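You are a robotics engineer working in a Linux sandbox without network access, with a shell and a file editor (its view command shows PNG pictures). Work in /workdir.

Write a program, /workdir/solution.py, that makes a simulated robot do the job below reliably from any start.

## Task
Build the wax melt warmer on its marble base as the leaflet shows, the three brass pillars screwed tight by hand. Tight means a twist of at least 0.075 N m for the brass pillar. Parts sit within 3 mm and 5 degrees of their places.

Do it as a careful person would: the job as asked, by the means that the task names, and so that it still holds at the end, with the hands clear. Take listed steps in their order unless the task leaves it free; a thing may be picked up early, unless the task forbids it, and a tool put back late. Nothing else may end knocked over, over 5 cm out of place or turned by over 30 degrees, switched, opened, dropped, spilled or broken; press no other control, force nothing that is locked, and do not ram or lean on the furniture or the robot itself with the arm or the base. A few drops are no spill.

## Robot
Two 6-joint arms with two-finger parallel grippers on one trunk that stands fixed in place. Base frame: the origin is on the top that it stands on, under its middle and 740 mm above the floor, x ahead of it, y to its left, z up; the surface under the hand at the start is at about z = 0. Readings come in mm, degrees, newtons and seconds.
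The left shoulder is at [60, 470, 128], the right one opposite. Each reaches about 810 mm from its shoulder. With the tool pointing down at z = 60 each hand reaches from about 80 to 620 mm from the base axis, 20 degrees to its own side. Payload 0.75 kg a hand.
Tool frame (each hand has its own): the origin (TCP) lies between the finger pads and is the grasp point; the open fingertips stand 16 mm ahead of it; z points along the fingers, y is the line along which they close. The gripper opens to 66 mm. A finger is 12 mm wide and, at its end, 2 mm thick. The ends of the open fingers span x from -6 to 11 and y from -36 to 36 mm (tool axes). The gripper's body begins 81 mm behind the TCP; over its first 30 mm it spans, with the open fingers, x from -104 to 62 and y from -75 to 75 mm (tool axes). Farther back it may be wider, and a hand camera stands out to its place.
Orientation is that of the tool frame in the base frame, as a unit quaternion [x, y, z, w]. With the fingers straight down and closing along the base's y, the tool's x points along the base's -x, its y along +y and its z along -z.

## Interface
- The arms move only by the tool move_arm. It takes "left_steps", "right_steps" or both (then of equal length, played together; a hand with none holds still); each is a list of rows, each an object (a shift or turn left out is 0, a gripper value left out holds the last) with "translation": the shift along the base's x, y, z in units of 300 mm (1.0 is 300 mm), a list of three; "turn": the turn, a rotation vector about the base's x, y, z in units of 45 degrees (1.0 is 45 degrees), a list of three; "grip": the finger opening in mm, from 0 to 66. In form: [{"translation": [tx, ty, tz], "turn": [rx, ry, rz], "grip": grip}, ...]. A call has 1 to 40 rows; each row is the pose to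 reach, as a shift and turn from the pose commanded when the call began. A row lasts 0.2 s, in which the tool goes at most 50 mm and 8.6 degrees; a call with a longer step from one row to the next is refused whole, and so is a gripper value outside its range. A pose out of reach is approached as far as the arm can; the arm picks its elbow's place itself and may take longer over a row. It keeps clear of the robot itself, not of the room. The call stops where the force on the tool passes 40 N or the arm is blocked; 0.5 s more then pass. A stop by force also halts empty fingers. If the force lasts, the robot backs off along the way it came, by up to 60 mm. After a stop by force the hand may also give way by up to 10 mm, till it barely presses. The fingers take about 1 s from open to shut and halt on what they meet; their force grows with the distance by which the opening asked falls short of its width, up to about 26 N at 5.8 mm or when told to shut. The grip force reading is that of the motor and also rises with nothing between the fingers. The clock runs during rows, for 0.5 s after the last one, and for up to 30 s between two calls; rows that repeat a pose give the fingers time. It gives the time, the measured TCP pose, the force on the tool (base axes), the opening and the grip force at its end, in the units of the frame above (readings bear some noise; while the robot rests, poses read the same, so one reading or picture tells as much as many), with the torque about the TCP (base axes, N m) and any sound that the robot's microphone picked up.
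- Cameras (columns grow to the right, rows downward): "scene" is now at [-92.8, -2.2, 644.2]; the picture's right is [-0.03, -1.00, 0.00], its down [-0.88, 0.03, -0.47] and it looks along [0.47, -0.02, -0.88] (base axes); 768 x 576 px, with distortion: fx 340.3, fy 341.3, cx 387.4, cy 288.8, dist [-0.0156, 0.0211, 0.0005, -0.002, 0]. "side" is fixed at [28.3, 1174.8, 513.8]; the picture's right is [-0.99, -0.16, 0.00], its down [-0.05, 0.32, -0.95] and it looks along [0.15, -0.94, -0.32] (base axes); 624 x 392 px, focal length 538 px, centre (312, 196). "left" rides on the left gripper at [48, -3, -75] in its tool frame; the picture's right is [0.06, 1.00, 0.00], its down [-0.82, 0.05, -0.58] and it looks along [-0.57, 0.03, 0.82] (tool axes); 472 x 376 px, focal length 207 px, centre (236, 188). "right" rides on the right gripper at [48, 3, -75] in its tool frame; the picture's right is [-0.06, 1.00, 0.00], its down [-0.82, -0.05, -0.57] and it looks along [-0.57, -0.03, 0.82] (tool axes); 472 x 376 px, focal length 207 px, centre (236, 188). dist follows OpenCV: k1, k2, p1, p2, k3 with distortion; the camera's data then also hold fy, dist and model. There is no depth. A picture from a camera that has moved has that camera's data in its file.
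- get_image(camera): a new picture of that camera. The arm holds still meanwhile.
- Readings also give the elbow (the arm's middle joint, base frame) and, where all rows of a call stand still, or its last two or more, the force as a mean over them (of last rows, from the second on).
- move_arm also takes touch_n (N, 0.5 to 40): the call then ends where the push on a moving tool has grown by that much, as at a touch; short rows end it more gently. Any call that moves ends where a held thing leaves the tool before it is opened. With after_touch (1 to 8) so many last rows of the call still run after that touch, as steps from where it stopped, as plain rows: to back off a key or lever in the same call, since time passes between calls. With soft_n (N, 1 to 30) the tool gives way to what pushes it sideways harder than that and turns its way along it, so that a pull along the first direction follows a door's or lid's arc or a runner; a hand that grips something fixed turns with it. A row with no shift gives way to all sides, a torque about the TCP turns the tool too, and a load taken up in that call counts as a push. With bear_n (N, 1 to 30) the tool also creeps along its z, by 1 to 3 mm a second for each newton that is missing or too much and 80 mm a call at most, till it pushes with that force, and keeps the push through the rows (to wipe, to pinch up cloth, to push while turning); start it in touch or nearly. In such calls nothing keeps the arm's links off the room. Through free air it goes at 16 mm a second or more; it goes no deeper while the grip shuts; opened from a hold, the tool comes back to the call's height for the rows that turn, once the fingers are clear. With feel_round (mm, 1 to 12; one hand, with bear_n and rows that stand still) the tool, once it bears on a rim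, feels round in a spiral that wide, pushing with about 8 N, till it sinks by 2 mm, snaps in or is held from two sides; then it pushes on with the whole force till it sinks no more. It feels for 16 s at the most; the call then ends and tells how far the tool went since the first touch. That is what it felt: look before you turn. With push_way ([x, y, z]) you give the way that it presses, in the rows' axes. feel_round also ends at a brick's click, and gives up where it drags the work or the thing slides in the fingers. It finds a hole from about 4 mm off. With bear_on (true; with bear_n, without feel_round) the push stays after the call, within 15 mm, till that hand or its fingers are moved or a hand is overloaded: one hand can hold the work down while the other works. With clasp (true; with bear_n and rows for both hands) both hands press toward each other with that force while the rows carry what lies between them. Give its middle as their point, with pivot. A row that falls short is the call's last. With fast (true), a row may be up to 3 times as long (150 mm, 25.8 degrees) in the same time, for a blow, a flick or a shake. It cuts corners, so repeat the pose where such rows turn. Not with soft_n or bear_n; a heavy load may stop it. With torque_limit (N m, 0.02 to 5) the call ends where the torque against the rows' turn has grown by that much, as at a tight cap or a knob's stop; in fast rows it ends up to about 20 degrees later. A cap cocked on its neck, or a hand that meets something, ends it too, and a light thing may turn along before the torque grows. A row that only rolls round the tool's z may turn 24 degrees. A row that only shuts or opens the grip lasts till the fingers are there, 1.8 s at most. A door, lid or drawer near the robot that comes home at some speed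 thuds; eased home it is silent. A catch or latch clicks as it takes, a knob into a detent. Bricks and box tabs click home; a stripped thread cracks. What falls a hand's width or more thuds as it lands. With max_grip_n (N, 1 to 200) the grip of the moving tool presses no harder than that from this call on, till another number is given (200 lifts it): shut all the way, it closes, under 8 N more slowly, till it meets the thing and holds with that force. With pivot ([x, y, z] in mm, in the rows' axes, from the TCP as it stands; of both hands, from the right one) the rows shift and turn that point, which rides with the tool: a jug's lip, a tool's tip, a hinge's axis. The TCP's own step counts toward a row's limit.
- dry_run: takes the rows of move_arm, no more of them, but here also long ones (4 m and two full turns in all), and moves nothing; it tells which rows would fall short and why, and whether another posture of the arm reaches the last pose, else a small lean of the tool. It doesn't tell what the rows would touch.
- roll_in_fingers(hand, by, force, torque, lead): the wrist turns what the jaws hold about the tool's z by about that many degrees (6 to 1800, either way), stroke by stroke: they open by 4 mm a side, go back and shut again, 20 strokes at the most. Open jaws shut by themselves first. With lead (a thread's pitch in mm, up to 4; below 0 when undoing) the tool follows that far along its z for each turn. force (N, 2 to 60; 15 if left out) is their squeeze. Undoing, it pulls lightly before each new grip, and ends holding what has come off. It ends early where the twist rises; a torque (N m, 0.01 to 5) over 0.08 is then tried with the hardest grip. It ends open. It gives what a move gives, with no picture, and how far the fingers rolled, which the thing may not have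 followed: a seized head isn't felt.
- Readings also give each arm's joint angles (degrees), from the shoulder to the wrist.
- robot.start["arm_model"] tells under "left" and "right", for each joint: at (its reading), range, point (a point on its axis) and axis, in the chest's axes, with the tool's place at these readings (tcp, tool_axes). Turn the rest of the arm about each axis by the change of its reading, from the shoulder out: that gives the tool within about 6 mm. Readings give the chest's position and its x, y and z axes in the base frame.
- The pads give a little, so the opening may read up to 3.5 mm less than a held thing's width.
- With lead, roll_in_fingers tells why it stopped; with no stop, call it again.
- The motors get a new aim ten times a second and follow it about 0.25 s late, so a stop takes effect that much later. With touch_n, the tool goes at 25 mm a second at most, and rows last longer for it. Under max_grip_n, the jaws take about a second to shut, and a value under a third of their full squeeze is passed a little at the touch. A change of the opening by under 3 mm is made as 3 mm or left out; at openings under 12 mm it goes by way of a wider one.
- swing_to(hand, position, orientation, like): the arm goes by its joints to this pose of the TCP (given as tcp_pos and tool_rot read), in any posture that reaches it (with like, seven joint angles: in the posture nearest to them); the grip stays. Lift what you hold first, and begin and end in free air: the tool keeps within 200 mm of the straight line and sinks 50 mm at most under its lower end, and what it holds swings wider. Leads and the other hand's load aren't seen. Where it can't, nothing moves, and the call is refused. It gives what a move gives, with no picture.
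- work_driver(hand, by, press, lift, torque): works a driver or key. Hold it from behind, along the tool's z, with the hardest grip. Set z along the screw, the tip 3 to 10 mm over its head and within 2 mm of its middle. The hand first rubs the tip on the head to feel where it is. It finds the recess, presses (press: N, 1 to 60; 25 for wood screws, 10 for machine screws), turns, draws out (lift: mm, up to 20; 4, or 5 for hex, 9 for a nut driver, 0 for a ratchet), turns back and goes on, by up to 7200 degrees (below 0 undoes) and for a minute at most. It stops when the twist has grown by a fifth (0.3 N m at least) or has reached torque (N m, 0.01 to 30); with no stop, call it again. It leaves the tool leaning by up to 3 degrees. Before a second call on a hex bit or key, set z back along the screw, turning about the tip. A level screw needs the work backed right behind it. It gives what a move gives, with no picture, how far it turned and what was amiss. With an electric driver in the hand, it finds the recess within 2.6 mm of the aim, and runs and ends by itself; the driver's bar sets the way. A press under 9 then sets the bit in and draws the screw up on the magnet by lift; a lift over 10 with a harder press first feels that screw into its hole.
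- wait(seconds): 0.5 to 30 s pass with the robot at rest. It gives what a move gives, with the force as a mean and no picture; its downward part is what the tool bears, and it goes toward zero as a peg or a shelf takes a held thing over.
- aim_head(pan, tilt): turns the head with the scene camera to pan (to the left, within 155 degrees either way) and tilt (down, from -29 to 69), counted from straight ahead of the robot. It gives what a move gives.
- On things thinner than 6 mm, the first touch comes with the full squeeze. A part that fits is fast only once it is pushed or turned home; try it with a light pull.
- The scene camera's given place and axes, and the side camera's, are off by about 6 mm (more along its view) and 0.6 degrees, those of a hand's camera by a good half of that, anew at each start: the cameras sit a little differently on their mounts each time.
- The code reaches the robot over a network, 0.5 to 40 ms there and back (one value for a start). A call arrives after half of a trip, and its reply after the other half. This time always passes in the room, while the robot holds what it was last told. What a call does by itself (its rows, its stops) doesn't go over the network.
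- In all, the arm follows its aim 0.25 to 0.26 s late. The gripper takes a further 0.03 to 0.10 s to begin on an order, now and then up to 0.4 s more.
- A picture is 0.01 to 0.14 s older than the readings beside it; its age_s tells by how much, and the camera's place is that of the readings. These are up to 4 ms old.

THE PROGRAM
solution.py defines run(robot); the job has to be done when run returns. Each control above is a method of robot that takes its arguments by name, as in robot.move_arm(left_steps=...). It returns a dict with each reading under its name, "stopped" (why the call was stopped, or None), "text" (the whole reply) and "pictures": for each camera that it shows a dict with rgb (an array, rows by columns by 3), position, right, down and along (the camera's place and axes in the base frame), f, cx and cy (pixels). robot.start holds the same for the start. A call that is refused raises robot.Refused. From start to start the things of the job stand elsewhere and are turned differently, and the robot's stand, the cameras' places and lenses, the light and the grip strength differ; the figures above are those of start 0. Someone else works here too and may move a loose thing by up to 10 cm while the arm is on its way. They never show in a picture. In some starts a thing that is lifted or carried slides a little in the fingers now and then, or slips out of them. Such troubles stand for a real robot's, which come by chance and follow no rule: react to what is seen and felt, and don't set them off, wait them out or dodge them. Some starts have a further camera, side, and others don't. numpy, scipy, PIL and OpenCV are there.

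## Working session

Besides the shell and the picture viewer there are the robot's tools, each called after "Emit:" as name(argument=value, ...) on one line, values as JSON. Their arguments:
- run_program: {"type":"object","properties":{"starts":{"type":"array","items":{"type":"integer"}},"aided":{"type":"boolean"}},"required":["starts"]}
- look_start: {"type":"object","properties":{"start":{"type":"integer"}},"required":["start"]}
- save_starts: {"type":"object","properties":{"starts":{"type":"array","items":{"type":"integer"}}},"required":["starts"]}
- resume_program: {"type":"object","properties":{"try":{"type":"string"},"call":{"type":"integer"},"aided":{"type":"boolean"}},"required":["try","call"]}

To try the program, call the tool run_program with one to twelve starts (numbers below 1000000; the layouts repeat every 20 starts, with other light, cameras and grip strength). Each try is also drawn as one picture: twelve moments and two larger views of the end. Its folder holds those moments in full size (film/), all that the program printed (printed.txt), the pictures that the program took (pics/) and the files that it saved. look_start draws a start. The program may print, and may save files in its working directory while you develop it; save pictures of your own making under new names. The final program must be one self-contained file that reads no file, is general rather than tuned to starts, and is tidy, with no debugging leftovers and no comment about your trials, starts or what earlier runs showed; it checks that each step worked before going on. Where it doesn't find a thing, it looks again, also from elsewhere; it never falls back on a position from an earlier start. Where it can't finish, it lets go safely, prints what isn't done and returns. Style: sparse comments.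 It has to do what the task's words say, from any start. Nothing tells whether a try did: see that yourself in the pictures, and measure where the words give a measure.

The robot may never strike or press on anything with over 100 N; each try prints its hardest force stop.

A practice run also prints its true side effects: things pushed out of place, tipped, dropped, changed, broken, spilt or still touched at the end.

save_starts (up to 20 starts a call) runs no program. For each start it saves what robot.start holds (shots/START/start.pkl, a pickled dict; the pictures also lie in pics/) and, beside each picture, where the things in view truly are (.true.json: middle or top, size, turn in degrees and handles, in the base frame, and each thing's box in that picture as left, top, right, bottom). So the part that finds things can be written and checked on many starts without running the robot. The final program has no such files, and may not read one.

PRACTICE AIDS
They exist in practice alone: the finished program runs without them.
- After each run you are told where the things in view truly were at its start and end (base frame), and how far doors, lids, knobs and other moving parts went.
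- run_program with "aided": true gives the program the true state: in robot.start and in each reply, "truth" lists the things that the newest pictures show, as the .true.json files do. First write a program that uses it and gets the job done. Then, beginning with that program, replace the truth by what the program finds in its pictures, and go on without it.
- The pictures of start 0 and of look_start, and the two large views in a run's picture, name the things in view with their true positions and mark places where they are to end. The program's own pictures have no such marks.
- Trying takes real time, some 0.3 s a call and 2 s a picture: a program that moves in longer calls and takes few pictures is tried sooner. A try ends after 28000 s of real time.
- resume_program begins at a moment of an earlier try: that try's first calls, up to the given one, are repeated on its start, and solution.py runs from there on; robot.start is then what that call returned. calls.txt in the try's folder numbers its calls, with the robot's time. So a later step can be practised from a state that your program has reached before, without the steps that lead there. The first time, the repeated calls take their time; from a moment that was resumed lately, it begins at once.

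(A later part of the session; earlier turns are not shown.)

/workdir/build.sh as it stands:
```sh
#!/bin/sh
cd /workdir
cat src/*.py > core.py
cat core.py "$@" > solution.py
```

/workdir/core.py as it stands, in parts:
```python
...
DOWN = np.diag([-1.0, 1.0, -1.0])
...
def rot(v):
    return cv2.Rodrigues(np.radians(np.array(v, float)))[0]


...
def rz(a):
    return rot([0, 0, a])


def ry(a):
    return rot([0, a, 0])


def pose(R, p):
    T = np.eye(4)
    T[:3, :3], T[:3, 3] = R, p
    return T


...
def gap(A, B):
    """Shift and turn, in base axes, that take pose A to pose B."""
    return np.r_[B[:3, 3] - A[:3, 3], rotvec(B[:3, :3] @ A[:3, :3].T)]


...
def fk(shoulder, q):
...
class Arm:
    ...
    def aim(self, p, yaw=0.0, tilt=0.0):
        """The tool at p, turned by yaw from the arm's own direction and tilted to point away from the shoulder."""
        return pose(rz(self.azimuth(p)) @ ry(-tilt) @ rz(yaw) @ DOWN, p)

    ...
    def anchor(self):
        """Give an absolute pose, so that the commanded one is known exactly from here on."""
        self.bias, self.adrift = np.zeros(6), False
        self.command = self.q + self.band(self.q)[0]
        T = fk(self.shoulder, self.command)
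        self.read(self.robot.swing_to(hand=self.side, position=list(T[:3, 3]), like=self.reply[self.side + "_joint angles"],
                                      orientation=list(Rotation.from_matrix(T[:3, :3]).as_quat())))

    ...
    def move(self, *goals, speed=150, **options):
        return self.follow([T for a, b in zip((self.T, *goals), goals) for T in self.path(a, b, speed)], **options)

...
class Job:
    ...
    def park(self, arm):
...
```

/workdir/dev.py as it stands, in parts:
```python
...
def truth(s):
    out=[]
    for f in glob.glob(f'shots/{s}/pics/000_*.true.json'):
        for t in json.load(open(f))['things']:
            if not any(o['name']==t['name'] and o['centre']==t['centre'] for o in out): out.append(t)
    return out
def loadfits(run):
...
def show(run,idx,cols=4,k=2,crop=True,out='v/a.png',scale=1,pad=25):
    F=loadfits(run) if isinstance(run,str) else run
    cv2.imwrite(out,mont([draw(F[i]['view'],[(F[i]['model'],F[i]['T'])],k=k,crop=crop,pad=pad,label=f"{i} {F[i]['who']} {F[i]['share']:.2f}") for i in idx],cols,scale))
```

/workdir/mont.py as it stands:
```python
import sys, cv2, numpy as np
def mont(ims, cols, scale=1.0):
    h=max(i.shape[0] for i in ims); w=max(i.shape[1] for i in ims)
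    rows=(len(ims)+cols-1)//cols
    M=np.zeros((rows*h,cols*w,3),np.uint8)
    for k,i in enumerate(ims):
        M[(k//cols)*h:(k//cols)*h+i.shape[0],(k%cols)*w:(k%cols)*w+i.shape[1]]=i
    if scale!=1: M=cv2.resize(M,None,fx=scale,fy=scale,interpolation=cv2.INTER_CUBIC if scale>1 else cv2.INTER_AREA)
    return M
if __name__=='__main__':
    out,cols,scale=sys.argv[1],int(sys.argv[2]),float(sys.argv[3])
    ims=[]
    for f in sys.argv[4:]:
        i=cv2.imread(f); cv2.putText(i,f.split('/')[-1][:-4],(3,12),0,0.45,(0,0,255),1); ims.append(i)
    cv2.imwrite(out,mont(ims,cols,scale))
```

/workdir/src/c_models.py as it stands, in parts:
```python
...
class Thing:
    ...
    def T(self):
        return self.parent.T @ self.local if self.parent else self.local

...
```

```bash
cd /workdir && for s in 4 5 6 7 8 9; do echo "== $s"; grep -v "by 299\|by 300" runs/020_start$s/printed.txt | awk '/CK 5/{exit} {print}' | cut -c1-150; done
```

```text
== 4
 survey  [395.6  82.4]
 survey ['marble'] [395.4  82.5]
[array([ 1. ,  0. ,  0.2, -2.4, -2.6,  2.7]), array([-0. , -0.5,  0.9, -0.5, -2.6,  1.5])] [17.1  7.3  0. ]
CK 0 30
 pick t96 l teal holder tilt 0 True open 45.2 [ 0.3 -0.5  0.   0.2 -0.2  0.3] f13
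   down (0, 0) -3 [-0.9 -0.1  1.5  0.1  0.4 -0.2] [-1.9, 3.0, 14.7]
 place t108 True f17
 seated True 0.93 [-0.3  0.1  2.2 -1.8 -2.1 -0. ] true [403.0, 93.0] y17 t4 z[17.0, 48.0] | true [403.0, 93.0] y-92 t0 z[0.0, 30.0]
CK 1 48
 pick t130 l night light tilt 0 True open 37.1 [ 0.4 -0.4 -1.1  0.3  0.2 -0.2] f22
   down (0, 0) -3 [ 0.2 -0.3  0.  -0.1 -0.1 -0.1] [1.1, -0.8, 8.2]
 place t148 True f26
 seated True 1.00 [-0.4  0.3 -0.1  0.4  0.8 -0. ] true [403.0, 93.0] y-78 t0 z[37.0, 58.0] | true [403.0, 93.0] y-92 t0 z[0.0, 30.0]
CK 2 70
 pick t167 l brass pillar tilt 15 True open 13.3 [ 1.   0.2 -0.2 -0.4  0.5 -0.3] f31
   down (0, 0) -3 [ 0.6 -0.9 -1.4  0.1  0.1  0.2] [2.0, -1.9, 6.1]
 place t180 True f35
   twist t246 l tilt 0 0.05 by 184 STOP 13.3
   twist t257 l tilt 0 0.14 by 29  13.3
   twist t261 l tilt 0 0.09 by 4 STOP 13.3
 screwed [414.5  95.2] 0.0
CK 3 141
 pick t277 l brass pillar tilt 30 True open 13.3 [-0.5 -0.5  0.1  0.2 -0.6 -0.2] f43
   down (0, 0) -3 [-0.8  0.6  0.4 -0.1  0.  -0.1] [-5.0, 6.3, 12.9]
 place t288 True f47
   twist t359 l tilt 0 0.05 by 195 STOP 13.3
   twist t364 l tilt 0 0.14 by 29  13.3
   twist t370 l tilt 0 0.09 by 19 STOP 13.3
 screwed [411.  105.8] -3.9
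CK 4 205
 pick t392 r brass pillar tilt 15 True open 13.3 [ 0.8  0.3 -2.9  0.2  1.1  0.4] f55
   down (0, 0) -3 [ 0.4 -0.9  3.2 -0.2 -0.2 -0.2] [2.8, 3.4, -0.4]
   down (0, 0) -7 [ 1.2  0.  -1.3 -0.1 -0.4  0. ] [-7.8, -11.8, 2.5]
 place t411 True f59
   twist t491 l tilt 0 0.05 by 184 STOP 13.3
   twist t503 l tilt 0 0.14 by 29  13.3
   twist t510 l tilt 0 0.09 by 2 STOP 13.3
 screwed [408.8 107.8] -8.1
== 5
 survey  [281.2  33.6]
 survey ['marble'] [281.3  33.6]
[array([-0.9,  0.6, -0.3,  2.5, -1.5,  1.3]), array([ 0.4,  0.4, -0.1, -1.8, -1. ,  0.1])] [ 5.3 -3.6  0. ]
CK 0 30
 pick t95 l teal holder tilt 0 True open 45.1 [ 0.  -0.1  0.6  0.3 -0.9  0. ] f13
   down (0, 0) -3 [ 0.8  0.4 -1.4  0.2 -0.2  0. ] [0.6, -1.4, 5.2]
 place t109 True f17
 seated True 0.94 [ 0.6 -0.1 -0.2  0.4 -0.6  0. ] true [281.0, 33.0] y37 t0 z[18.0, 44.0] | true [280.0, 33.0] y-88 t0 z[0.0, 30.0]
CK 1 49
 pick t126 l night light tilt 0 True open 37.1 [-0.8  0.  -2.3 -0.1 -0.2  0.1] f21
   down (0, 0) -3 [-0.  -0.4 -0.3 -0.3 -0.2 -0.1] [0.5, -1.6, 3.7]
 place t144 True f25
 seated True 1.00 [-0.6 -0.1 -0.3  1.   1.6 -0. ] true [281.0, 32.0] y-122 t0 z[37.0, 58.0] | true [280.0, 33.0] y-88 t0 z[0.0, 30.0]
CK 2 69
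 pick t166 r brass pillar tilt 8 True open 12.9 [ 0.3 -0.3  1.8  0.3  0.2 -0.1] f29
   down (0, 0) -3 [ 1.2  0.6  1.1 -0.3 -0.4  0.3] [4.4, 12.4, 3.0]
 place t183 True f33
   twist t259 l tilt 0 0.05 by 187 STOP 13.3
   twist t268 l tilt 0 0.14 by 29  13.3
   twist t272 l tilt 0 0.09 by 7 STOP 12.9
 screwed [283.4  34.5] 0.4
CK 3 144
 pick t295 r brass pillar tilt 8 True open 12.9 [ 0.6 -0.2  0.2  0.2  1.2  0.3] f42
   down (0, 0) -3 [ 1.2 -0.3  0.6 -0.  -0.2  0.1] [3.5, 6.4, -2.8]
 place t311 True f46
   twist t389 r tilt 0 0.05 by 196 STOP 13.3
   twist t400 r tilt 0 0.14 by 30  12.9
   twist t405 r tilt 0 0.09 by 2 STOP 12.9
 screwed [287.6  24.4] -5.1
CK 4 221
 pick t421 r brass pillar tilt 0 True open 12.9 [-0.9 -0.3 -0.7  0.1  0.1 -0.1] f54
   down (0, 0) -3 [ 0.5  1.   0.4 -0.  -0.   0.2] [-0.3, 0.6, 13.9]
 place t439 True f58
   twist t516 r tilt 0 0.05 by 200 STOP 12.9
   twist t523 r tilt 0 0.14 by 28  12.9
   twist t534 r tilt 0 0.09 by 17 STOP 12.9
 screwed [280.6  16.2] -3.4
== 6
 survey  [348.6 127.7]
 survey ['marble'] [348.5 127.7]
[array([ 0.3, -0.3,  0.8, -1.1, -1. , -0.8]), array([-0.6, -0.8,  1.4,  1. , -0.1, -2.1])] [-3.7 -2.7  0. ]
CK 0 30
 pick t96 l teal holder tilt 0 True open 45.0 [ 0.9 -0.2  0.6 -0.1 -0.3  0.1] f13
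   down (0, 0) -3 [ 0.6 -0.2 -0.6 -0.1 -0.1 -0.2] [-0.3, -0.3, 9.4]
 place t112 True f17
 seated True 0.99 [0.2 0.1 0.3 0.3 0.  0. ] true [344.0, 127.0] y-75 t0 z[18.0, 44.0] | true [344.0, 127.0] y-80 t0 z[0.0, 30.0]
CK 1 51
 pick t133 l night light tilt 0 True open 37.0 [ 2.1 -0.2  0.5 -0.2 -0.2  0.3] f21
   down (0, 0) -3 [ 0.2 -0.1 -0.1 -0.1 -0.2  0.1] [-0.3, 0.4, 9.7]
 place t147 True f25
 seated True 1.00 [-0.3  0.1  0.5  0.2  0.7  0. ] true [344.0, 126.0] y124 t0 z[37.0, 58.0] | true [344.0, 127.0] y-80 t0 z[0.0, 30.0]
CK 2 69
 pick t156 l brass pillar tilt 0 False open 31.9  f28
 pick t168 l brass pillar tilt 0 True open 13.0 [ 1.6 -0.9  0.   0.4 -0.1  0.6] f30
   down (0, 0) -3 [ 0.7 -0.1  1.  -0.1  0.   0.2] [-0.2, -0.3, 15.8]
 place t180 True f34
   twist t239 l tilt 0 0.05 by 180 STOP 13.0
   twist t245 l tilt 0 0.14 by 11 STOP 13.0
   twist t249 l tilt 0 0.09 by 1 STOP 12.9
 screwed [346.3 130.3] 10.7
CK 3 135
 pick t266 l brass pillar tilt 0 True open 13.0 [ 2.   0.7  0.5 -0.5  0.1 -0. ] f42
   down (0, 0) -3 [-0.5  1.5  0.9  0.2  0.2 -0.2] [0.2, 0.6, 6.9]
 place t282 True f46
   twist t352 l tilt 0 0.05 by 181 STOP 13.0
   twist t359 l tilt 0 0.14 by 16 STOP 13.0
   twist t363 l tilt 0 0.09 by 1 STOP 13.0
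 screwed [344.3 130.4] 9.0
CK 4 209
 pick t381 l brass pillar tilt 0 True open 12.9 [ 2.1 -0.1  1.2 -0.   0.2 -0.3] f54
   down (0, 0) -3 [ 0.4  0.7 -0.4 -0.1 -0.  -0.4] [-1.2, 1.9, 8.3]
 place t396 True f58
   twist t449 l tilt 0 0.05 by 180 STOP 13.0
   twist t459 l tilt 0 0.14 by 29  12.9
   twist t464 l tilt 0 0.09 by 4 STOP 13.0
 screwed [343.4 130.1] 10.0
== 7
 survey  [350.5  18.6]
 survey ['marble'] [350.5  18.6]
[array([ 0.5, -0.2,  0.5, -1.4, -1. ,  1.7]), array([-2.1,  0.2, -0.4,  3.8,  2.6,  2.3])] [19.4  2.9  0. ]
CK 0 30
 pick t97 l teal holder tilt 0 True open 44.8 [-0.9 -0.1 -0.1  0.1 -0.3  0.2] f13
   down (0, 0) -3 [ 0.  -0.2  1.4 -0.2 -0.1  0. ] [0.5, -1.8, 2.2]
 place t111 True f17
 seated True 0.99 [ 0.1  0.3  1.2 -0.  -0.9 -0. ] true [367.0, 23.0] y-152 t0 z[18.0, 44.0] | true [367.0, 24.0] y-173 t0 z[0.0, 30.0]
CK 1 51
 pick t131 l night light tilt 0 True open 37.0 [-0.2 -0.1 -1.5  0.3 -0.9  0. ] f22
   down (0, 0) -3 [ 1.   1.1 -0.1  0.  -0.1  0.4] [1.4, -3.2, 8.5]
 place t146 True f26
 seated True 1.00 [-0.4  0.7  1.4 -0.   0.7 -0. ] true [368.0, 24.0] y-105 t0 z[37.0, 58.0] | true [367.0, 24.0] y-173 t0 z[0.0, 30.0]
CK 2 70
 pick t173 r brass pillar tilt 22 True open 12.9 [ 0.7 -0.8 -0.   0.3  0.4 -0.5] f31
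   down (0, 0) -3 [ 0.3  1.6  0.4 -0.3  0.2 -0.3] [-1.0, -1.3, 8.6]
 place t185 True f35
   twist t265 l tilt 0 0.05 by 178 STOP 13.1
   twist t271 l tilt 0 0.14 by 15 STOP 12.9
   twist t276 l tilt 0 0.09 by 0 STOP 12.9
 screwed [368.7  26. ] 38.0
CK 3 145
 pick t299 r brass pillar tilt 8 True open 12.9 [-0.1 -0.7 -1.   0.3  0.3  0. ] f44
   down (0, 0) -3 [ 1.3 -0.1 -1.  -0.1 -0.1 -0.1] [-0.7, 2.8, 8.2]
 place t316 True f48
   twist t398 l tilt 0 0.05 by 190 STOP 13.1
   twist t408 l tilt 0 0.14 by 29  12.9
   twist t413 l tilt 0 0.09 by 2 STOP 12.9
 screwed [361.4  30.3] 32.6
CK 4 225
 pick t437 r brass pillar tilt 0 True open 12.9 [ 2.5 -0.7 -0.9  0.1  1.  -0.1] f57
   down (0, 0) -3 [ 0.1  0.4 -1.   0.  -0.2  0.2] [-0.7, -1.2, 6.8]
 place t450 True f61
   twist t505 r tilt 0 0.05 by 175 STOP 12.9
   twist t515 r tilt 0 0.14 by 23 STOP 12.9
   twist t522 r tilt 0 0.09 by 2 STOP 12.9
 screwed [361.5  28.5] 33.0
== 8
 survey  [293.9  84.4]
 survey ['marble'] [294.   84.4]
[array([ 1.4, -0.6,  1. , -2.8, -0.7,  5.3]), array([-0.4, -0.2,  0.1,  1.4, -1.3,  1.9])] [ 7.5 -2.2  0. ]
CK 0 30
 pick t97 l teal holder tilt 0 True open 45.2 [-0.4 -0.3 -1.  -0.2 -0.9 -0.1] f13
   down (0, 0) -3 [ 0.   0.5  1.5 -0.2 -0.3  0.1] [-0.1, 2.8, 13.8]
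 place t109 True f17
 seated True 0.97 [ 0.1  0.1  0.5 -0.1 -0.7  0. ] true [297.0, 82.0] y-57 t0 z[18.0, 44.0] | true [297.0, 82.0] y-100 t0 z[0.0, 30.0]
CK 1 48
 pick t130 l night light tilt 0 True open 37.0 [ 0.3 -0.4 -2.8  0.1  1.1  0.2] f22
   down (0, 0) -3 [-0.4 -0.5  1.3 -0.3 -0.4  0.2] [0.3, 2.7, 13.2]
 place t141 True f26
 seated True 1.00 [-0.7  0.5  0.9  0.7  1.   0. ] true [297.0, 82.0] y114 t0 z[37.0, 58.0] | true [297.0, 82.0] y-100 t0 z[0.0, 30.0]
CK 2 69
 pick t164 l brass pillar tilt 0 True open 13.2 [ 1.5  0.8  6.6 -0.5  0.7  0. ] f31
   down (0, 0) -3 [ 0.8  1.5 -1.3  0.1 -0.2 -0.1] [-1.3, 2.1, 11.4]
 place t177 True f35
   twist t247 l tilt 0 0.05 by 179 STOP 13.2
   twist t258 l tilt 0 0.14 by 29  13.2
   twist t268 l tilt 0 0.09 by 7 STOP 13.2
 screwed [302.8  90. ] 104.8
CK 3 150
 pick t285 l brass pillar tilt 8 True open 12.9 [ 2.9 -0.   0.  -0.2  1.3  0. ] f43
   down (0, 0) -3 [-0.1 -1.2 -1.5 -0.   0.2 -0.1] [0.3, -2.2, 10.5]
 place t296 True f47
   twist t370 l tilt 0 0.05 by 177 STOP 13.2
   twist t377 l tilt 0 0.14 by 28  13.2
   twist t384 l tilt 0 0.09 by 3 STOP 13.2
 screwed [307.2  97.9] 110.8
CK 4 221
 pick t412 r brass pillar tilt 0 True open 13.2 [ 2.7  0.2  0.9 -0.1  0.7  0. ] f56
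   down (0, 0) -3 [ 2.4 -1.6  6.5 -0.3 -0.8  0. ] [4.3, 11.1, 5.5]
   down (0, 0) -7 [ 4.8 -3.1  6.4 -0.6 -1.5 -0.4] [2.3, 3.2, 12.0]
   down (0, 0) -3 [ 1.8 -4.3  6.5 -0.8 -1.  -0.2] [5.1, 8.6, 14.1]
   down (0, 0) -7 [ 2.8 -5.1  6.2 -1.2 -1.3  0. ] [2.6, 2.7, 11.7]
   down (0, 1.5) -3 [ 0.1  0.6  0.2 -0.3 -0.4  0.1] [4.2, 8.4, 2.3]
 place t456 True f64
   twist t526 r tilt 0 0.05 by 193 STOP 13.2
   twist t538 r tilt 0 0.14 by 29  13.2
   twist t546 r tilt 0 0.09 by 2 STOP 13.2
 screwed [297.2  91. ] 108.8
== 9
 survey  [360.8  34.1]
 survey ['marble'] [360.8  34.2]
[array([ 0.1, -0.1,  0.9,  0.7, -1.8, -3.7]), array([-0.1,  0.1,  0.2,  0.3, -1.7,  0.2])] [9.8 0.1 0. ]
CK 0 30
 pick t95 l teal holder tilt 0 True open 45.0 [-0.8  0.2 -0.6 -0.2 -1.4 -0.3] f12
   down (0, 0) -3 [-0.3  0.3 -0.1 -0.1 -0.   0. ] [2.3, -3.8, 4.4]
 place t111 True f16
 seated True 0.95 [-0.2  0.7  0.7  0.6  0.   0. ] true [364.0, 34.0] y117 t0 z[18.0, 44.0] | true [364.0, 34.0] y-71 t0 z[0.0, 30.0]
CK 1 51
 pick t128 l night light tilt 0 True open 37.0 [-0.9 -0.  -1.5  0.2 -0.4 -0.2] f20
   down (0, 0) -3 [-0.   0.2 -1.2 -0.4 -0.1 -0. ] [4.7, -4.3, 13.3]
 place t143 True f24
 seated True 1.00 [-0.4  0.4  0.9 -0.   0.8 -0. ] true [364.0, 34.0] y53 t0 z[37.0, 58.0] | true [364.0, 34.0] y-71 t0 z[0.0, 30.0]
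CK 2 69
 pick t170 r brass pillar tilt 15 True open 12.9 [ 2.4  0.   1.   0.1  0.4 -0.2] f29
   down (0, 0) -3 [ 0.5 -0.2  3.7 -0.6 -0.4  0.3] [4.0, 8.5, -0.3]
   down (0, 0) -7 [ 0.5  0.2  0.6 -0.5 -0.4  0.3] [-0.5, 0.1, 14.1]
 place t189 True f33
   twist t262 l tilt 0 0.05 by 183 STOP 12.9
   twist t268 l tilt 0 0.14 by 19 STOP 12.9
   twist t272 l tilt 0 0.09 by 1 STOP 12.9
 screwed [367.6  37.6] 15.0
CK 3 147
 pick t298 r brass pillar tilt 22 True open 12.9 [ 2.1 -0.3  0.9  0.2  0.3 -0.4] f42
   down (0, 0) -3 [ 0.2  0.5  0.2 -0.3 -0.6 -0. ] [4.9, 9.1, 4.2]
 place t311 True f46
   twist t391 l tilt 0 0.05 by 174 STOP 13.1
   twist t396 l tilt 0 0.14 by 6 STOP 13.1
   twist t400 l tilt 0 0.09 by 1 STOP 12.9
 screwed [370.2  44.9] 19.6
CK 4 225
 survey ['pillar'] [ 348.5 -102.5]
 pick t417 r brass pillar tilt 0 False open 31.9  f54
 pick t434 r brass pillar tilt 0 True open 12.9 [ 1.8 -0.7 -0.4  0.6  1.  -0.1] f56
   down (0, 0) -3 [-0.4  1.5 -1.6 -0.1 -0.   0. ] [5.1, 7.9, 3.8]
 place t444 True f60
   twist t510 r tilt 0 0.05 by 196 STOP 12.9
   twist t517 r tilt 0 0.14 by 16 STOP 12.9
   twist t522 r tilt 0 0.09 by 1 STOP 12.9
 screwed [367.8  37.9] 16.4
```

```bash
cd /workdir && ls runs/020_start7/film runs/020_start6/film | tr '\n' ' '; python mont.py v/a.png 2 1 runs/020_start7/film/11_*.png runs/020_start6/film/11_*.png runs/020_start5/film/11_*.png runs/020_start4/film/09_*.png
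```

```text
runs/020_start6/film: 00_0s.png 01_23s.png 02_64s.png 03_87s.png 04_131s.png 05_168s.png 06_238s.png 07_302s.png 08_416s.png 09_517s.png 10_683s.png 11_752s.png  runs/020_start7/film: 00_0s.png 01_29s.png 02_62s.png 03_95s.png 04_128s.png 05_167s.png 06_211s.png 07_265s.png 08_331s.png 09_456s.png 10_567s.png 11_683s.png 
```

View /workdir/v/a.png

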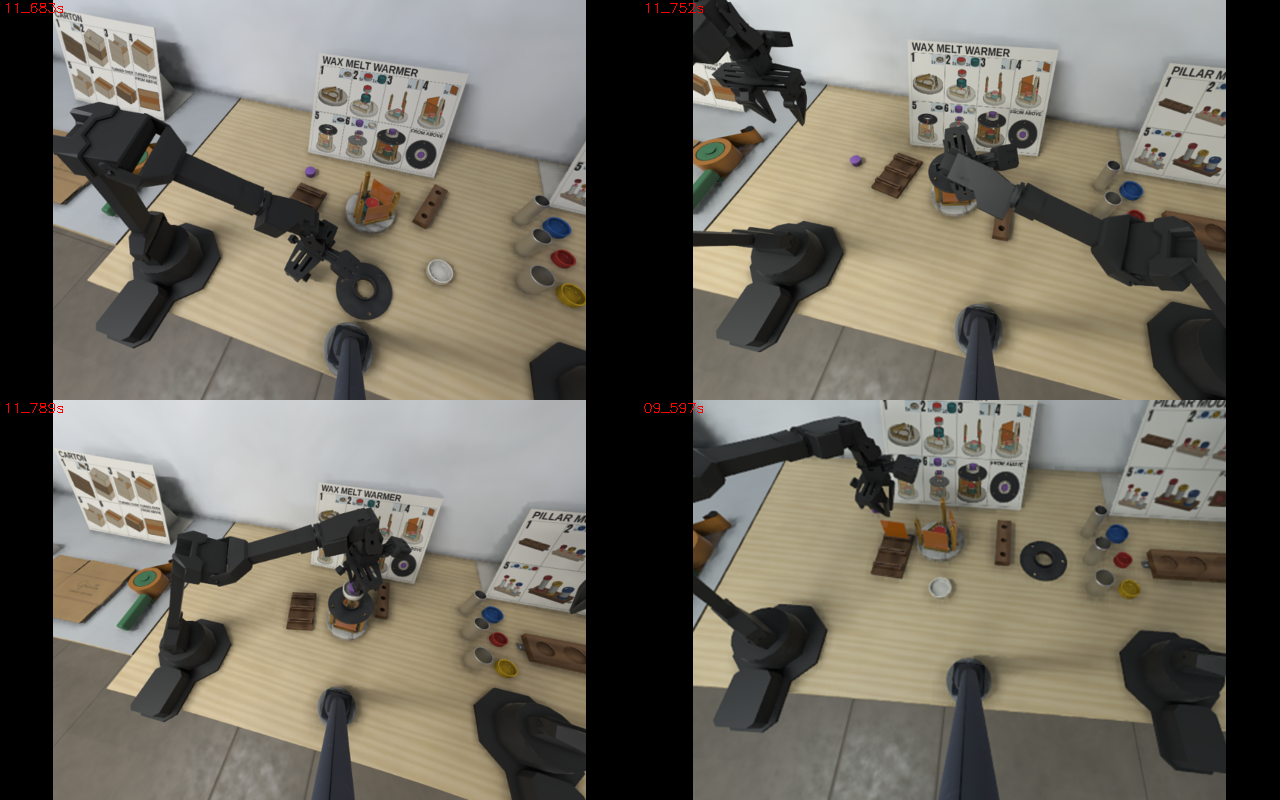

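```bash
cd /workdir && cat > t16.py <<'E'
from dev import *
import sys
np.set_printoptions(precision=1)
M=pickle.load(open(f'runs/{sys.argv[1]}/moves.pkl','rb'))
for i,m in enumerate(M):
    if m['t']<float(sys.argv[2]) or m['t']>float(sys.argv[3]): continue
    sh=np.array([60,470 if m['side']=='left' else -470,128.]); T=fk(sh,m['q']+m['offset'])
    print(i,m['side'][0],m['who'][:8],'t%.1f'%m['t'],'h%d'%m['held'],T[:3,3],'z',T[:3,2],'x',T[:3,0],'op',m['opening'],m['o'].get('grip',''),'F',m['force'],'n',len(m['commands']))
E
python t16.py 020_start7 650 700; tail -4 runs/020_start7/calls.txt; python t16.py 020_start4 655 700;  python t16.py 020_start6 150 170; python - <<'E'
from dev import *
F=loadfits('020_start6')
print([(i,e['who'],e['name'],round(e['share'],2)) for i,e in enumerate(F) if i>95])
show(F,[98,100,102,104],cols=4,k=1,crop=False)
E
```

```text
241 l move t652.2 h1 [330.7   6.8  77. ] z [ 0.1 -0.1 -1. ] x [-0.5  0.8 -0.2] op 1.7  F [-3.5, 3.9, 2.8] n 15
242 l bring t654.0 h0 [330.6   6.7  77.1] z [ 0.1 -0.1 -1. ] x [-0.5  0.8 -0.2] op 10.8 11 F [0.4, 0.2, -0.5] n 1
243 l move t656.3 h0 [330.2   6.  134.1] z [ 0.1 -0.1 -1. ] x [-0.5  0.8 -0.2] op 10.8  F [-0.1, -0.5, -2.8] n 7
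244 l move t659.1 h0 [364.5  29.3 172. ] z [ 0. -0. -1.] x [-0.8  0.6 -0. ] op 10.8  F [-6.5, 8.4, -3.5] n 6
245 l move t663.9 h0 [178.8 -11.9 143.9] z [-0.  0. -1.] x [0.1 1.  0. ] op 65.9 66.0 F [2.6, -8.2, 1.5] n 15
246 l move t665.3 h0 [178.6 -11.7 143.9] z [-0.  0. -1.] x [0.1 1.  0. ] op 65.9  F [2.5, -8.2, 1.8] n 13
247 l move t666.5 h0 [177.6 -10.9 143. ] z [ 0.  0. -1.] x [0.1 1.  0. ] op 65.9  F [2.1, -6.0, 0.0] n 22
248 l move t667.8 h0 [176.   -7.  141.1] z [-0.  0. -1.] x [0.1 1.  0. ] op 65.9  F [0.6, -7.7, 0.8] n 21
249 l move t673.0 h0 [161.9  73.5 121.5] z [-0. -0. -1.] x [ 0.3  1.  -0. ] op 65.9  F [1.5, -6.4, -0.4] n 21
250 l move t674.7 h0 [155.6  66.1 109.4] z [-0.  -0.1 -1. ] x [ 0.3  1.  -0.1] op 65.9  F [-0.6, -1.0, 2.2] n 18
251 l move t675.5 h0 [155.4  66.2 108.7] z [-0.  -0.1 -1. ] x [ 0.3  1.  -0.1] op 65.9  F [0.4, 0.3, 2.1] n 23
252 l move t680.8 h0 [160.2 132.4  14.1] z [ 0. -0. -1.] x [ 0.3  1.  -0. ] op 65.9  F [-0.9, -2.1, 13.2] n 22
362 674.7 s move_arm
363 675.5 s move_arm
364 680.8 s move_arm
365 682.7 s move_arm
245 r move t660.0 h0 [ 365.6 -196.7   55. ] z [ 0.   0.6 -0.8] x [ 0.  -0.8 -0.6] op 65.5 66.0 F [2.7, 0.6, 2.4] n 18
246 r move t662.9 h0 [ 365.1 -202.3   54.4] z [-0.   0.6 -0.8] x [ 0.  -0.8 -0.6] op 65.5 66.0 F [-3.6, 0.0, 0.1] n 4
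247 r move t668.4 h0 [406.4 102.4 174.3] z [ 0.5  0.4 -0.8] x [-0.6 -0.5 -0.6] op 65.5  F [-4.7, -8.6, -2.6] n 18
248 r move t675.1 h0 [ 366.5 -199.2   55.2] z [ 0.5  0.3 -0.8] x [-0.7 -0.4 -0.6] op 65.5 66.0 F [0.7, 0.4, 0.8] n 18
249 r move t680.9 h0 [401.  102.7 173.4] z [ 0.4  0.5 -0.8] x [-0.5 -0.6 -0.6] op 65.5  F [-5.4, -11.0, -3.6] n 18
250 r move t686.6 h0 [ 368.9 -199.5   56. ] z [-0.   0.6 -0.8] x [ 0.  -0.8 -0.6] op 65.5 66.0 F [1.1, 0.4, 2.8] n 18
251 r move t689.3 h0 [ 363.4 -202.2   35.2] z [-0.   0.6 -0.8] x [ 0.  -0.8 -0.6] op 65.5  F [-0.5, 0.0, 1.7] n 5
252 r move t690.6 h0 [ 363.6 -201.2   35.6] z [-0.   0.6 -0.8] x [ 0.  -0.8 -0.6] op 65.5  F [1.0, 0.2, -2.7] n 2
253 r move t691.9 h0 [ 365.1 -202.9   35.5] z [-0.   0.6 -0.8] x [ 0.  -0.8 -0.6] op 65.5  F [-4.1, -1.3, 1.7] n 2
254 r move t694.0 h0 [ 364.1 -202.    24.1] z [-0.   0.6 -0.8] x [ 0.  -0.8 -0.6] op 65.5  F [0.9, 0.0, 1.7] n 6
255 r g t695.6 h0 [ 364.2 -202.3   23.1] z [-0.   0.6 -0.8] x [ 0.  -0.8 -0.6] op 55.4 0 F [1.0, -1.0, 4.9] n 1
256 r g t696.3 h0 [ 364.2 -202.3   23.1] z [-0.   0.6 -0.8] x [ 0.  -0.8 -0.6] op 55.4 0 F [-0.8, 0.2, 4.2] n 1
257 r move t698.4 h1 [ 362.4 -202.7   42. ] z [-0.   0.6 -0.8] x [ 0.  -0.8 -0.6] op 55.4  F [-0.3, 0.4, -5.1] n 6
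41 l move t151.5 h0 [346.9 122.8  93.8] z [ 0. -0. -1.] x [-0.6  0.8 -0. ] op 46.0  F [0.3, -0.9, -2.3] n 6
42 l move t156.6 h0 [342.5 -15.3 157.1] z [ 0. -0. -1.] x [-0.9  0.5 -0. ] op 31.9 32 F [-5.5, 9.7, -2.8] n 12
43 l move t159.4 h0 [307.  -15.5 147.5] z [-0.  0. -1.] x [-1.   0.3  0. ] op 31.9 32 F [6.2, -12.4, 2.7] n 6
44 l move t162.8 h0 [307.8 -17.4  85.2] z [ 0. -0. -1.] x [-1.   0.3 -0. ] op 31.9  F [1.0, -1.1, 2.4] n 11
45 l move t164.1 h0 [308.1 -16.3  81.1] z [ 0. -0. -1.] x [-1.   0.3 -0. ] op 31.9  F [1.3, -1.3, 1.7] n 2
46 l g t165.2 h0 [308.6 -15.9  80.8] z [ 0. -0. -1.] x [-1.   0.3 -0. ] op 13.0 0 F [-1.4, 2.7, 4.2] n 1
47 l g t166.0 h0 [308.6 -15.9  80.8] z [ 0. -0. -1.] x [-1.   0.3 -0. ] op 13.0 0 F [-1.1, 2.0, 3.4] n 1
48 l move t168.1 h1 [308.8 -16.4  99.8] z [-0.  0. -1.] x [-1.   0.3  0. ] op 13.0  F [2.3, -5.1, -2.5] n 6
[(96, 'sight', 'top plate', np.float64(0.95)), (97, 'sight', 'melt dish', np.float64(0.98)), (98, 'in_hand', 'melt dish', np.float64(0.77)), (99, 'in_hand', 'melt dish', np.float64(0.99)), (100, 'sight', 'marble base', np.float64(0.91)), (101, 'in_hand', 'melt dish', np.float64(0.99)), (102, 'sight', 'marble base', np.float64(0.76)), (103, 'in_hand', 'melt dish', np.float64(0.6)), (104, 'sight', 'marble base', np.float64(0.83)), (105, 'in_hand', 'melt dish', np.float64(0.44)), (106, 'sight', 'marble base', np.float64(0.9)), (107, 'in_hand', 'melt dish', np.float64(0.44)), (108, 'sight', 'marble base', np.float64(0.85)), (109, 'in_hand', 'melt dish', np.float64(0.41)), (110, 'sight', 'marble base', np.float64(0.8))]
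```

View /workdir/v/a.png

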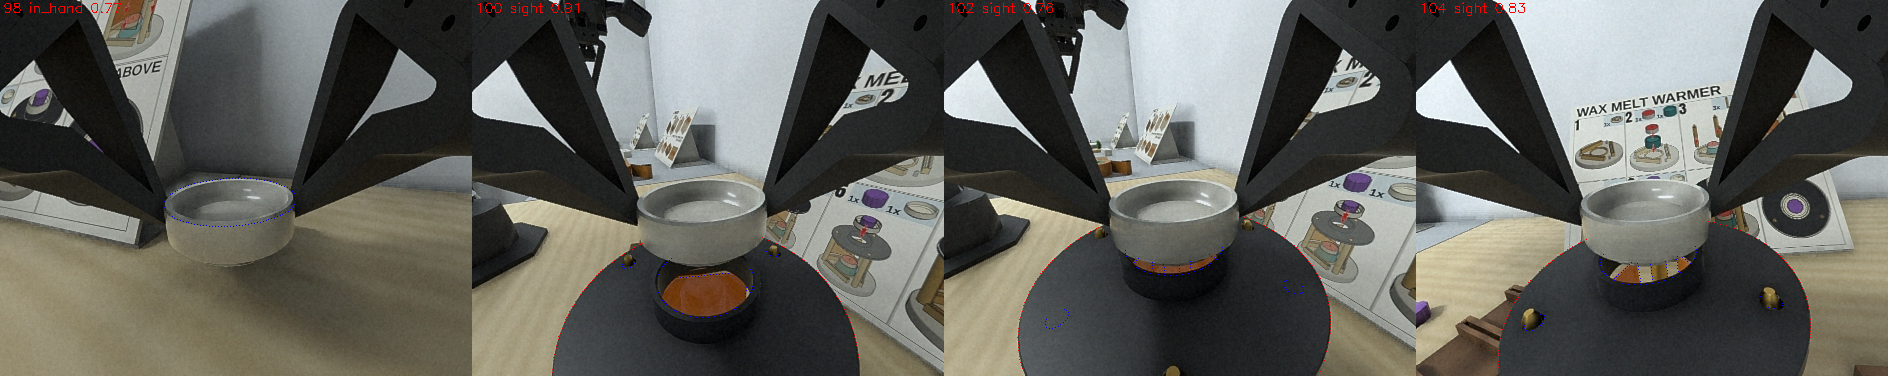

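```bash
cd /workdir && cat > e8.py <<'E'
def run(robot):
    J=Job(robot); a=J.left; a.anchor()
    a.move(a.aim(np.array([260,60,140.])))
    def dry(T):
        d=gap(fk(a.shoulder,a.command),T)
        return robot.dry_run(left_steps=[dict(translation=list(d[:3]/300),turn=list(d[3:]/45))])
    r=dry(a.aim(np.array([139,-5,55.]))); print({k:v for k,v in r.items() if k!='pictures'})
    ok=dry(a.aim(np.array([250,50,55.])))['text']; print(ok)
    out=open('log.txt','w')
    for tilt in (0,20):
      for z in (20,140):
        for az in (0,45):
          row=[]
          for yaw in (-90,-45,0,45,90,180):
            lo,hi=60,260
            for _ in range(5):
                m=(lo+hi)/2; p=rz(az)[:,0]*m+[0,0,z]
                T=a.aim(p,yaw if yaw<180 else 140,tilt); t=dry(T)['text']
                print(tilt,z,az,yaw,m,t,file=out)
                if 'short' in t and 'no row' not in t.lower() and t[:30]!=ok[:30]: lo=m
                else: hi=m
            row.append(round(hi))
          print(tilt,z,az,row)
    try:
        a.move(a.aim(np.array([139,-5,55.])))
    except Trouble as e: print(e)
    print(a.reply['text'][:700],a.reply['stopped'])
E
./build.sh e8.py
```

```text
(no output)
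```

Emit:
run_program(starts=[7], aided=true)

```text
start 7: the program ran to its end; ended at 12 s after 245 calls; force stops 0; side effects: none; picture: runs/021_start7/film.png
truly, at the start (base frame, mm): marble warmer base middle [367.0, 24.0, 15.0], turned -173.0 degrees; teal tealight holder middle [269.0, 346.0, 13.0], turned -144.0 degrees; red night light middle [575.0, 354.0, 11.0], turned -142.0 degrees; amber pane middle [268.0, 230.0, 48.0], turned -98.0 degrees; amber pane middle [318.0, 224.0, 48.0], turned -98.0 degrees; amber pane middle [367.0, 217.0, 48.0], turned -98.0 degrees; black top plate middle [139.0, -5.0, 9.0], turned -4.0 degrees; white melt dish middle [236.0, -172.0, 11.0], turned 155.0 degrees; purple wax melt middle [446.0, 243.0, 10.0], turned -121.0 degrees; brass pillar middle [387.0, -116.0, 59.0], turned -108.0 degrees; brass pillar middle [435.0, -132.0, 59.0], turned -108.0 degrees; brass pillar middle [482.0, -148.0, 59.0], turned -108.0 degrees; pane stand middle [318.0, 224.0, 12.0], turned -98.0 degrees; pillar block middle [435.0, -132.0, 11.0], turned -108.0 degrees; medium mould tube middle [373.0, -380.0, 40.0], turned -90.0 degrees; warmer leaflet middle [637.0, 78.0, 133.0], turned -88.0 degrees
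truly, at the end (base frame, mm): marble warmer base middle [367.0, 24.0, 15.0], turned -173.0 degrees; teal tealight holder middle [269.0, 346.0, 13.0], turned -144.0 degrees; red night light middle [575.0, 354.0, 11.0], turned -142.0 degrees; amber pane middle [268.0, 230.0, 48.0], turned -98.0 degrees; amber pane middle [318.0, 224.0, 48.0], turned -98.0 degrees; amber pane middle [367.0, 217.0, 48.0], turned -98.0 degrees; black top plate middle [139.0, -5.0, 9.0], turned -4.0 degrees; white melt dish middle [236.0, -172.0, 11.0], turned 155.0 degrees; purple wax melt middle [446.0, 243.0, 10.0], turned -121.0 degrees; brass pillar middle [387.0, -116.0, 59.0], turned -108.0 degrees; brass pillar middle [435.0, -132.0, 59.0], turned -108.0 degrees; brass pillar middle [482.0, -148.0, 59.0], turned -108.0 degrees; pillar block middle [435.0, -132.0, 11.0], turned -108.0 degrees; pane stand middle [318.0, 224.0, 12.0], turned -98.0 degrees; medium mould tube middle [373.0, -380.0, 40.0], turned -90.0 degrees; wide mould tube middle [278.0, -380.0, 31.0], turned -90.0 degrees
 'tilt': 0, 'foot_top_z': [10.0, 86.0]}, {'name': 'black top plate', 'centre': [139.0, -5.0, 9.0], 'size': [135.0, 136.0, 17.0], 'yaw': -4.0, 'tilt': 0, 'foot_top_z': [0.0, 17.0]}, {'name': 'white melt dish', 'centre': [236.0, -172.0, 11.0], 'size': [60.0, 60.0, 22.0], 'yaw': 155.0, 'tilt': 0, 'foot_top_z': [0.0, 23.0]}, {'name': 'purple wax melt', 'centre': [446.0, 243.0, 10.0], 'size': [33.0, 33.0, 20.0], 'yaw': -121.0, 'tilt': 0, 'foot_top_z': [0.0, 20.0]}, {'name': 'brass pillar', 'centre': [387.0, -116.0, 59.0], 'size': [14.0, 14.0, 105.0], 'yaw': -108.0, 'tilt': 0, 'foot_top_z': [6.0, 111.0]}, {'name': 'brass pillar', 'centre': [435.0, -132.0, 59.0], 'size': [14.0, 14.0, 105.0], 'yaw': -108.0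, 'tilt': 0, 'foot_top_z': [6.0, 111.0]}, {'name': 'brass pillar', 'centre': [482.0, -148.0, 59.0], 'size': [14.0, 14.0, 105.0], 'yaw': -108.0, 'tilt': 0, 'foot_top_z': [6.0, 111.0]}, {'name': 'pane stand', 'centre': [318.0, 224.0, 12.0], 'size': [90.0, 150.0, 24.0], 'yaw': -98.0, 'tilt': 0, 'foot_top_z': [0.0, 24.0]}, {'name': 'pillar block', 'centre': [435.0, -132.0, 11.0], 'size': [42.0, 150.0, 22.0], 'yaw': -108.0, 'tilt': 0, 'foot_top_z': [0.0, 22.0]}, {'name': 'medium mould tube', 'centre': [373.0, -380.0, 40.0], 'size': [43.0, 43.0, 80.0], 'yaw': -90.0, 'tilt': 0, 'foot_top_z': [0.0, 80.0]}, {'name': 'wide mould tube', 'centre': [278.0, -380.0, 31.0], 'size': [50.0, 50.0, 62.0], 'yaw': -90.0, 'tilt': 0, 'foot_top_z': [0.0, 62.0]}]}
every row is in reach
0 20 0 [172, 172, 172, 172, 172, 172]
0 20 45 [198, 198, 198, 198, 198, 198]
0 140 0 [172, 172, 166, 172, 172, 172]
0 140 45 [198, 198, 198, 198, 198, 198]
20 20 0 [172, 172, 172, 172, 172, 166]
20 20 45 [198, 198, 198, 198, 198, 191]
20 140 0 [172, 172, 166, 172, 166, 166]
20 140 45 [198, 198, 191, 198, 191, 191]
time: 11.8
left_tcp_pos: [169.3, 9.4, 74.3]
left_tool_rot: [0.62, 0.784, 0.003, -0.003]
left_ft_force: [0.1, 2.3, 0.7]
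left_wrist_torque: [0.11, 0.04, -0.04]
left_opening: 65.9
left_gripper_force: 0.1
left_joint angles: [76.7, 27.2, 0.0, 81.0, 0.0, 72.4, -0.1]
left_elbow: [104.0, 285.2, 368.0]
left hand out of reach, approached as far as the arm can: row 7 (row 7: the arm would meet the robot's body; short by 18.0 mm and 2.0 degrees)
right_tcp_pos: [329.9, -129.1, 217.4]
right_tool_rot: [-0.001, 1.0, -0.006, -0.004]
right_ft_force: [-0.2, -0.1, -0.9]
right_wrist_torque: [0.07, -0.03, 0.01]
right_opening: 65.9
right_gripper_force: 0.1
right_joint angles: [51.7, 15.5, 0.0, 71.4, -0.1, 93.8, 51 None
```

```bash
cd /workdir && head -12 runs/021_start7/log.txt | cut -c1-330; sed -n 31,35p runs/021_start7/log.txt | cut -c1-330; python - <<'E'
from dev import *
for s in range(20):
    print(s,[(t['name'].split()[-1],t['centre'][:2]) for t in truth(s) if t['centre'][0]<215 and abs(t['centre'][1])<300])
E
```

```text
0 20 0 -90 160.0 left hand would fall short: row 1 (row 1: the arm would meet the robot's body; short by 15.0 mm and 9.0 degrees; no clear posture reaches the last pose from here; it does with the tool turned by [-13.0, 8.0, 0.0] degrees about the base axes)
0 20 0 -90 210.0 every row is in reach
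0 20 0 -90 185.0 every row is in reach
0 20 0 -90 172.5 every row is in reach
0 20 0 -90 166.25 left hand would fall short: row 1 (row 1: the arm would meet the robot's body; short by 6.0 mm and 4.0 degrees; no clear posture reaches the last pose from here; it does with the tool turned by [-13.0, 8.0, 0.0] degrees about the base axes)
0 20 0 -45 160.0 left hand would fall short: row 1 (row 1: the arm would meet the robot's body; short by 16.0 mm and 6.0 degrees; no clear posture reaches the last pose from here; it does with the tool turned by [8.0, 13.0, 0.0] degrees about the base axes)
0 20 0 -45 210.0 every row is in reach
0 20 0 -45 185.0 every row is in reach
0 20 0 -45 172.5 every row is in reach
0 20 0 -45 166.25 left hand would fall short: row 1 (row 1: the arm would meet the robot's body; short by 7.0 mm and 3.0 degrees; no clear posture reaches the last pose from here; it does with the tool turned by [8.0, 13.0, 0.0] degrees about the base axes)
0 20 0 0 160.0 left hand would fall short: row 1 (row 1: the arm would meet the robot's body; short by 15.0 mm and 1.0 degrees; no clear posture reaches the last pose from here; it does with the tool turned by [-3.0, 15.0, 0.0] degrees about the base axes)
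0 20 0 0 210.0 every row is in reach
0 20 45 -90 160.0 left hand would fall short: row 1 (row 1: the arm would meet the robot's body; short by 45.0 mm and 24.0 degrees; no clear posture reaches the last pose from here; it does with the tool turned by [-12.0, 9.0, 0.0] degrees about the base axes)
0 20 45 -90 210.0 every row is in reach
0 20 45 -90 185.0 left hand would fall short: row 1 (row 1: the arm would meet the robot's body; short by 15.0 mm and 8.0 degrees; no clear posture reaches the last pose from here; it does with the tool turned by [-13.0, 8.0, 0.0] degrees about the base axes)
0 20 45 -90 197.5 every row is in reach
0 20 45 -90 191.25 left hand would fall short: row 1 (row 1: the arm would meet the robot's body; short by 6.0 mm and 4.0 degrees; no clear posture reaches the last pose from here; it does with the tool turned by [-13.0, 8.0, 0.0] degrees about the base axes)
0 [('holder', [176.0, 288.0]), ('light', [179.0, -16.0]), ('plate', [121.0, -243.0])]
1 []
2 []
3 [('light', [199.0, 130.0]), ('plate', [156.0, -229.0])]
4 []
5 []
6 []
7 [('plate', [139.0, -5.0])]
8 [('pane', [207.0, 248.0])]
9 [('holder', [193.0, 91.0]), ('light', [185.0, 251.0]), ('plate', [145.0, -211.0])]
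10 []
11 [('plate', [206.0, -134.0])]
12 [('holder', [147.0, 64.0])]
13 [('light', [198.0, 166.0]), ('plate', [140.0, -228.0])]
14 [('holder', [187.0, 15.0]), ('light', [119.0, 196.0]), ('pillar', [171.0, -161.0])]
15 []
16 [('plate', [200.0, -184.0])]
17 []
18 []
19 [('holder', [124.0, 233.0]), ('light', [205.0, 34.0])]
```

```bash
cd /workdir && cat > e8.py <<'E'
def run(robot):
    J=Job(robot); out=open('log.txt','w')
    for a in J.arms: J.park(a)
    for a in J.arms:
      a.move(a.aim(np.array([260,a.sign*100,140.])))
      def dry(T):
        d=gap(fk(a.shoulder,a.command),T)
        return robot.dry_run(**{a.side+'_steps':[dict(translation=list(d[:3]/300),turn=list(d[3:]/45))]})['text']
      def edge(y,z,R):
        lo,hi=20,276
        for _ in range(7):
            m=(lo+hi)/2; t=dry(pose(R,[m,y*a.sign,z]))
            print(a.side,y,z,m,t,file=out)
            if 'in reach' in t: hi=m
            else: lo=m
        return int(hi)
      R0=rz(-90*a.sign)@DOWN
      print(a.side,'y',[(y,edge(y,20,R0)) for y in ((-80,-40,0,40,80,120,140,160,180,200,220,240,260) if a is J.left else (0,80,160,200,240))])
      if a is J.left:
        print('z',[(z,edge(40,z,R0)) for z in (80,160,240)])
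        for y in (0,120):
            print('tilt',y,[(t,edge(y,20,ry(t)@R0)) for t in (-15,10,20,30,40)])
        print('tiltx',[(t,edge(160,20,rot([t,0,0])@R0)) for t in (-30,-15,15)])
        print('roll',[(r,edge(0,20,ry(25)@rz(r)@R0)) for r in (-90,-45,45,90)])
      J.park(a)
E
./build.sh e8.py
```

```text
(no output)
```

Emit:
run_program(starts=[12], aided=true)

```text
start 12: the program ran to its end; ended at 30 s after 276 calls; force stops 0; side effects: none; picture: runs/022_start12/film.png
truly, at the start (base frame, mm): marble warmer base middle [379.0, 67.0, 15.0], turned -83.0 degrees; teal tealight holder middle [147.0, 64.0, 13.0], turned 41.0 degrees; red night light middle [416.0, 330.0, 11.0], turned -72.0 degrees; amber pane middle [268.0, 230.0, 48.0], turned -94.0 degrees; amber pane middle [318.0, 227.0, 48.0], turned -94.0 degrees; amber pane middle [368.0, 224.0, 48.0], turned -94.0 degrees; black top plate middle [242.0, -212.0, 9.0], turned 176.0 degrees; white melt dish middle [445.0, -171.0, 11.0], turned 11.0 degrees; purple wax melt middle [484.0, 430.0, 10.0], turned 105.0 degrees; brass pillar middle [377.0, -89.0, 59.0], turned -79.0 degrees; brass pillar middle [426.0, -79.0, 59.0], turned -79.0 degrees; brass pillar middle [475.0, -69.0, 59.0], turned -79.0 degrees; pillar block middle [426.0, -79.0, 11.0], turned -79.0 degrees; medium mould tube middle [373.0, -330.0, 40.0], turned -90.0 degrees; pane stand middle [318.0, 227.0, 12.0], turned -94.0 degrees; wide mould tube middle [278.0, -330.0, 31.0], turned -90.0 degrees
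truly, at the end (base frame, mm): marble warmer base middle [379.0, 67.0, 15.0], turned -83.0 degrees; teal tealight holder middle [147.0, 64.0, 13.0], turned 41.0 degrees; red night light middle [416.0, 330.0, 11.0], turned -72.0 degrees; amber pane middle [268.0, 230.0, 48.0], turned -94.0 degrees; amber pane middle [318.0, 227.0, 48.0], turned -94.0 degrees; amber pane middle [368.0, 224.0, 48.0], turned -94.0 degrees; black top plate middle [242.0, -212.0, 9.0], turned 176.0 degrees; white melt dish middle [445.0, -171.0, 11.0], turned 11.0 degrees; purple wax melt middle [484.0, 430.0, 10.0], turned 105.0 degrees; brass pillar middle [377.0, -89.0, 59.0], turned -79.0 degrees; brass pillar middle [426.0, -79.0, 59.0], turned -79.0 degrees; brass pillar middle [475.0, -69.0, 59.0], turned -79.0 degrees; yellow mould foot middle [278.0, -420.0, 10.0], turned -90.0 degrees; red mould foot middle [373.0, -420.0, 10.0], turned -90.0 degrees; wide mould tube middle [278.0, -330.0, 31.0], turned -90.0 degrees; medium mould tube middle [373.0, -330.0, 40.0], turned -90.0 degrees
left y [(-80, 190), (-40, 180), (0, 170), (40, 160), (80, 150), (120, 140), (140, 136), (160, 132), (180, 128), (200, 124), (220, 118), (240, 114), (260, 110)]
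z [(80, 160), (160, 160), (240, 160)]
tilt 0 [(-15, 220), (10, 136), (20, 102), (30, 92), (40, 92)]
tilt 120 [(-15, 194), (10, 108), (20, 74), (30, 42), (40, 22)]
tiltx [(-30, 110), (-15, 120), (15, 144)]
roll [(-90, 84), (-45, 84), (45, 86), (90, 86)]
right y [(0, 170), (80, 150), (160, 132), (200, 124), (240, 114)]
```

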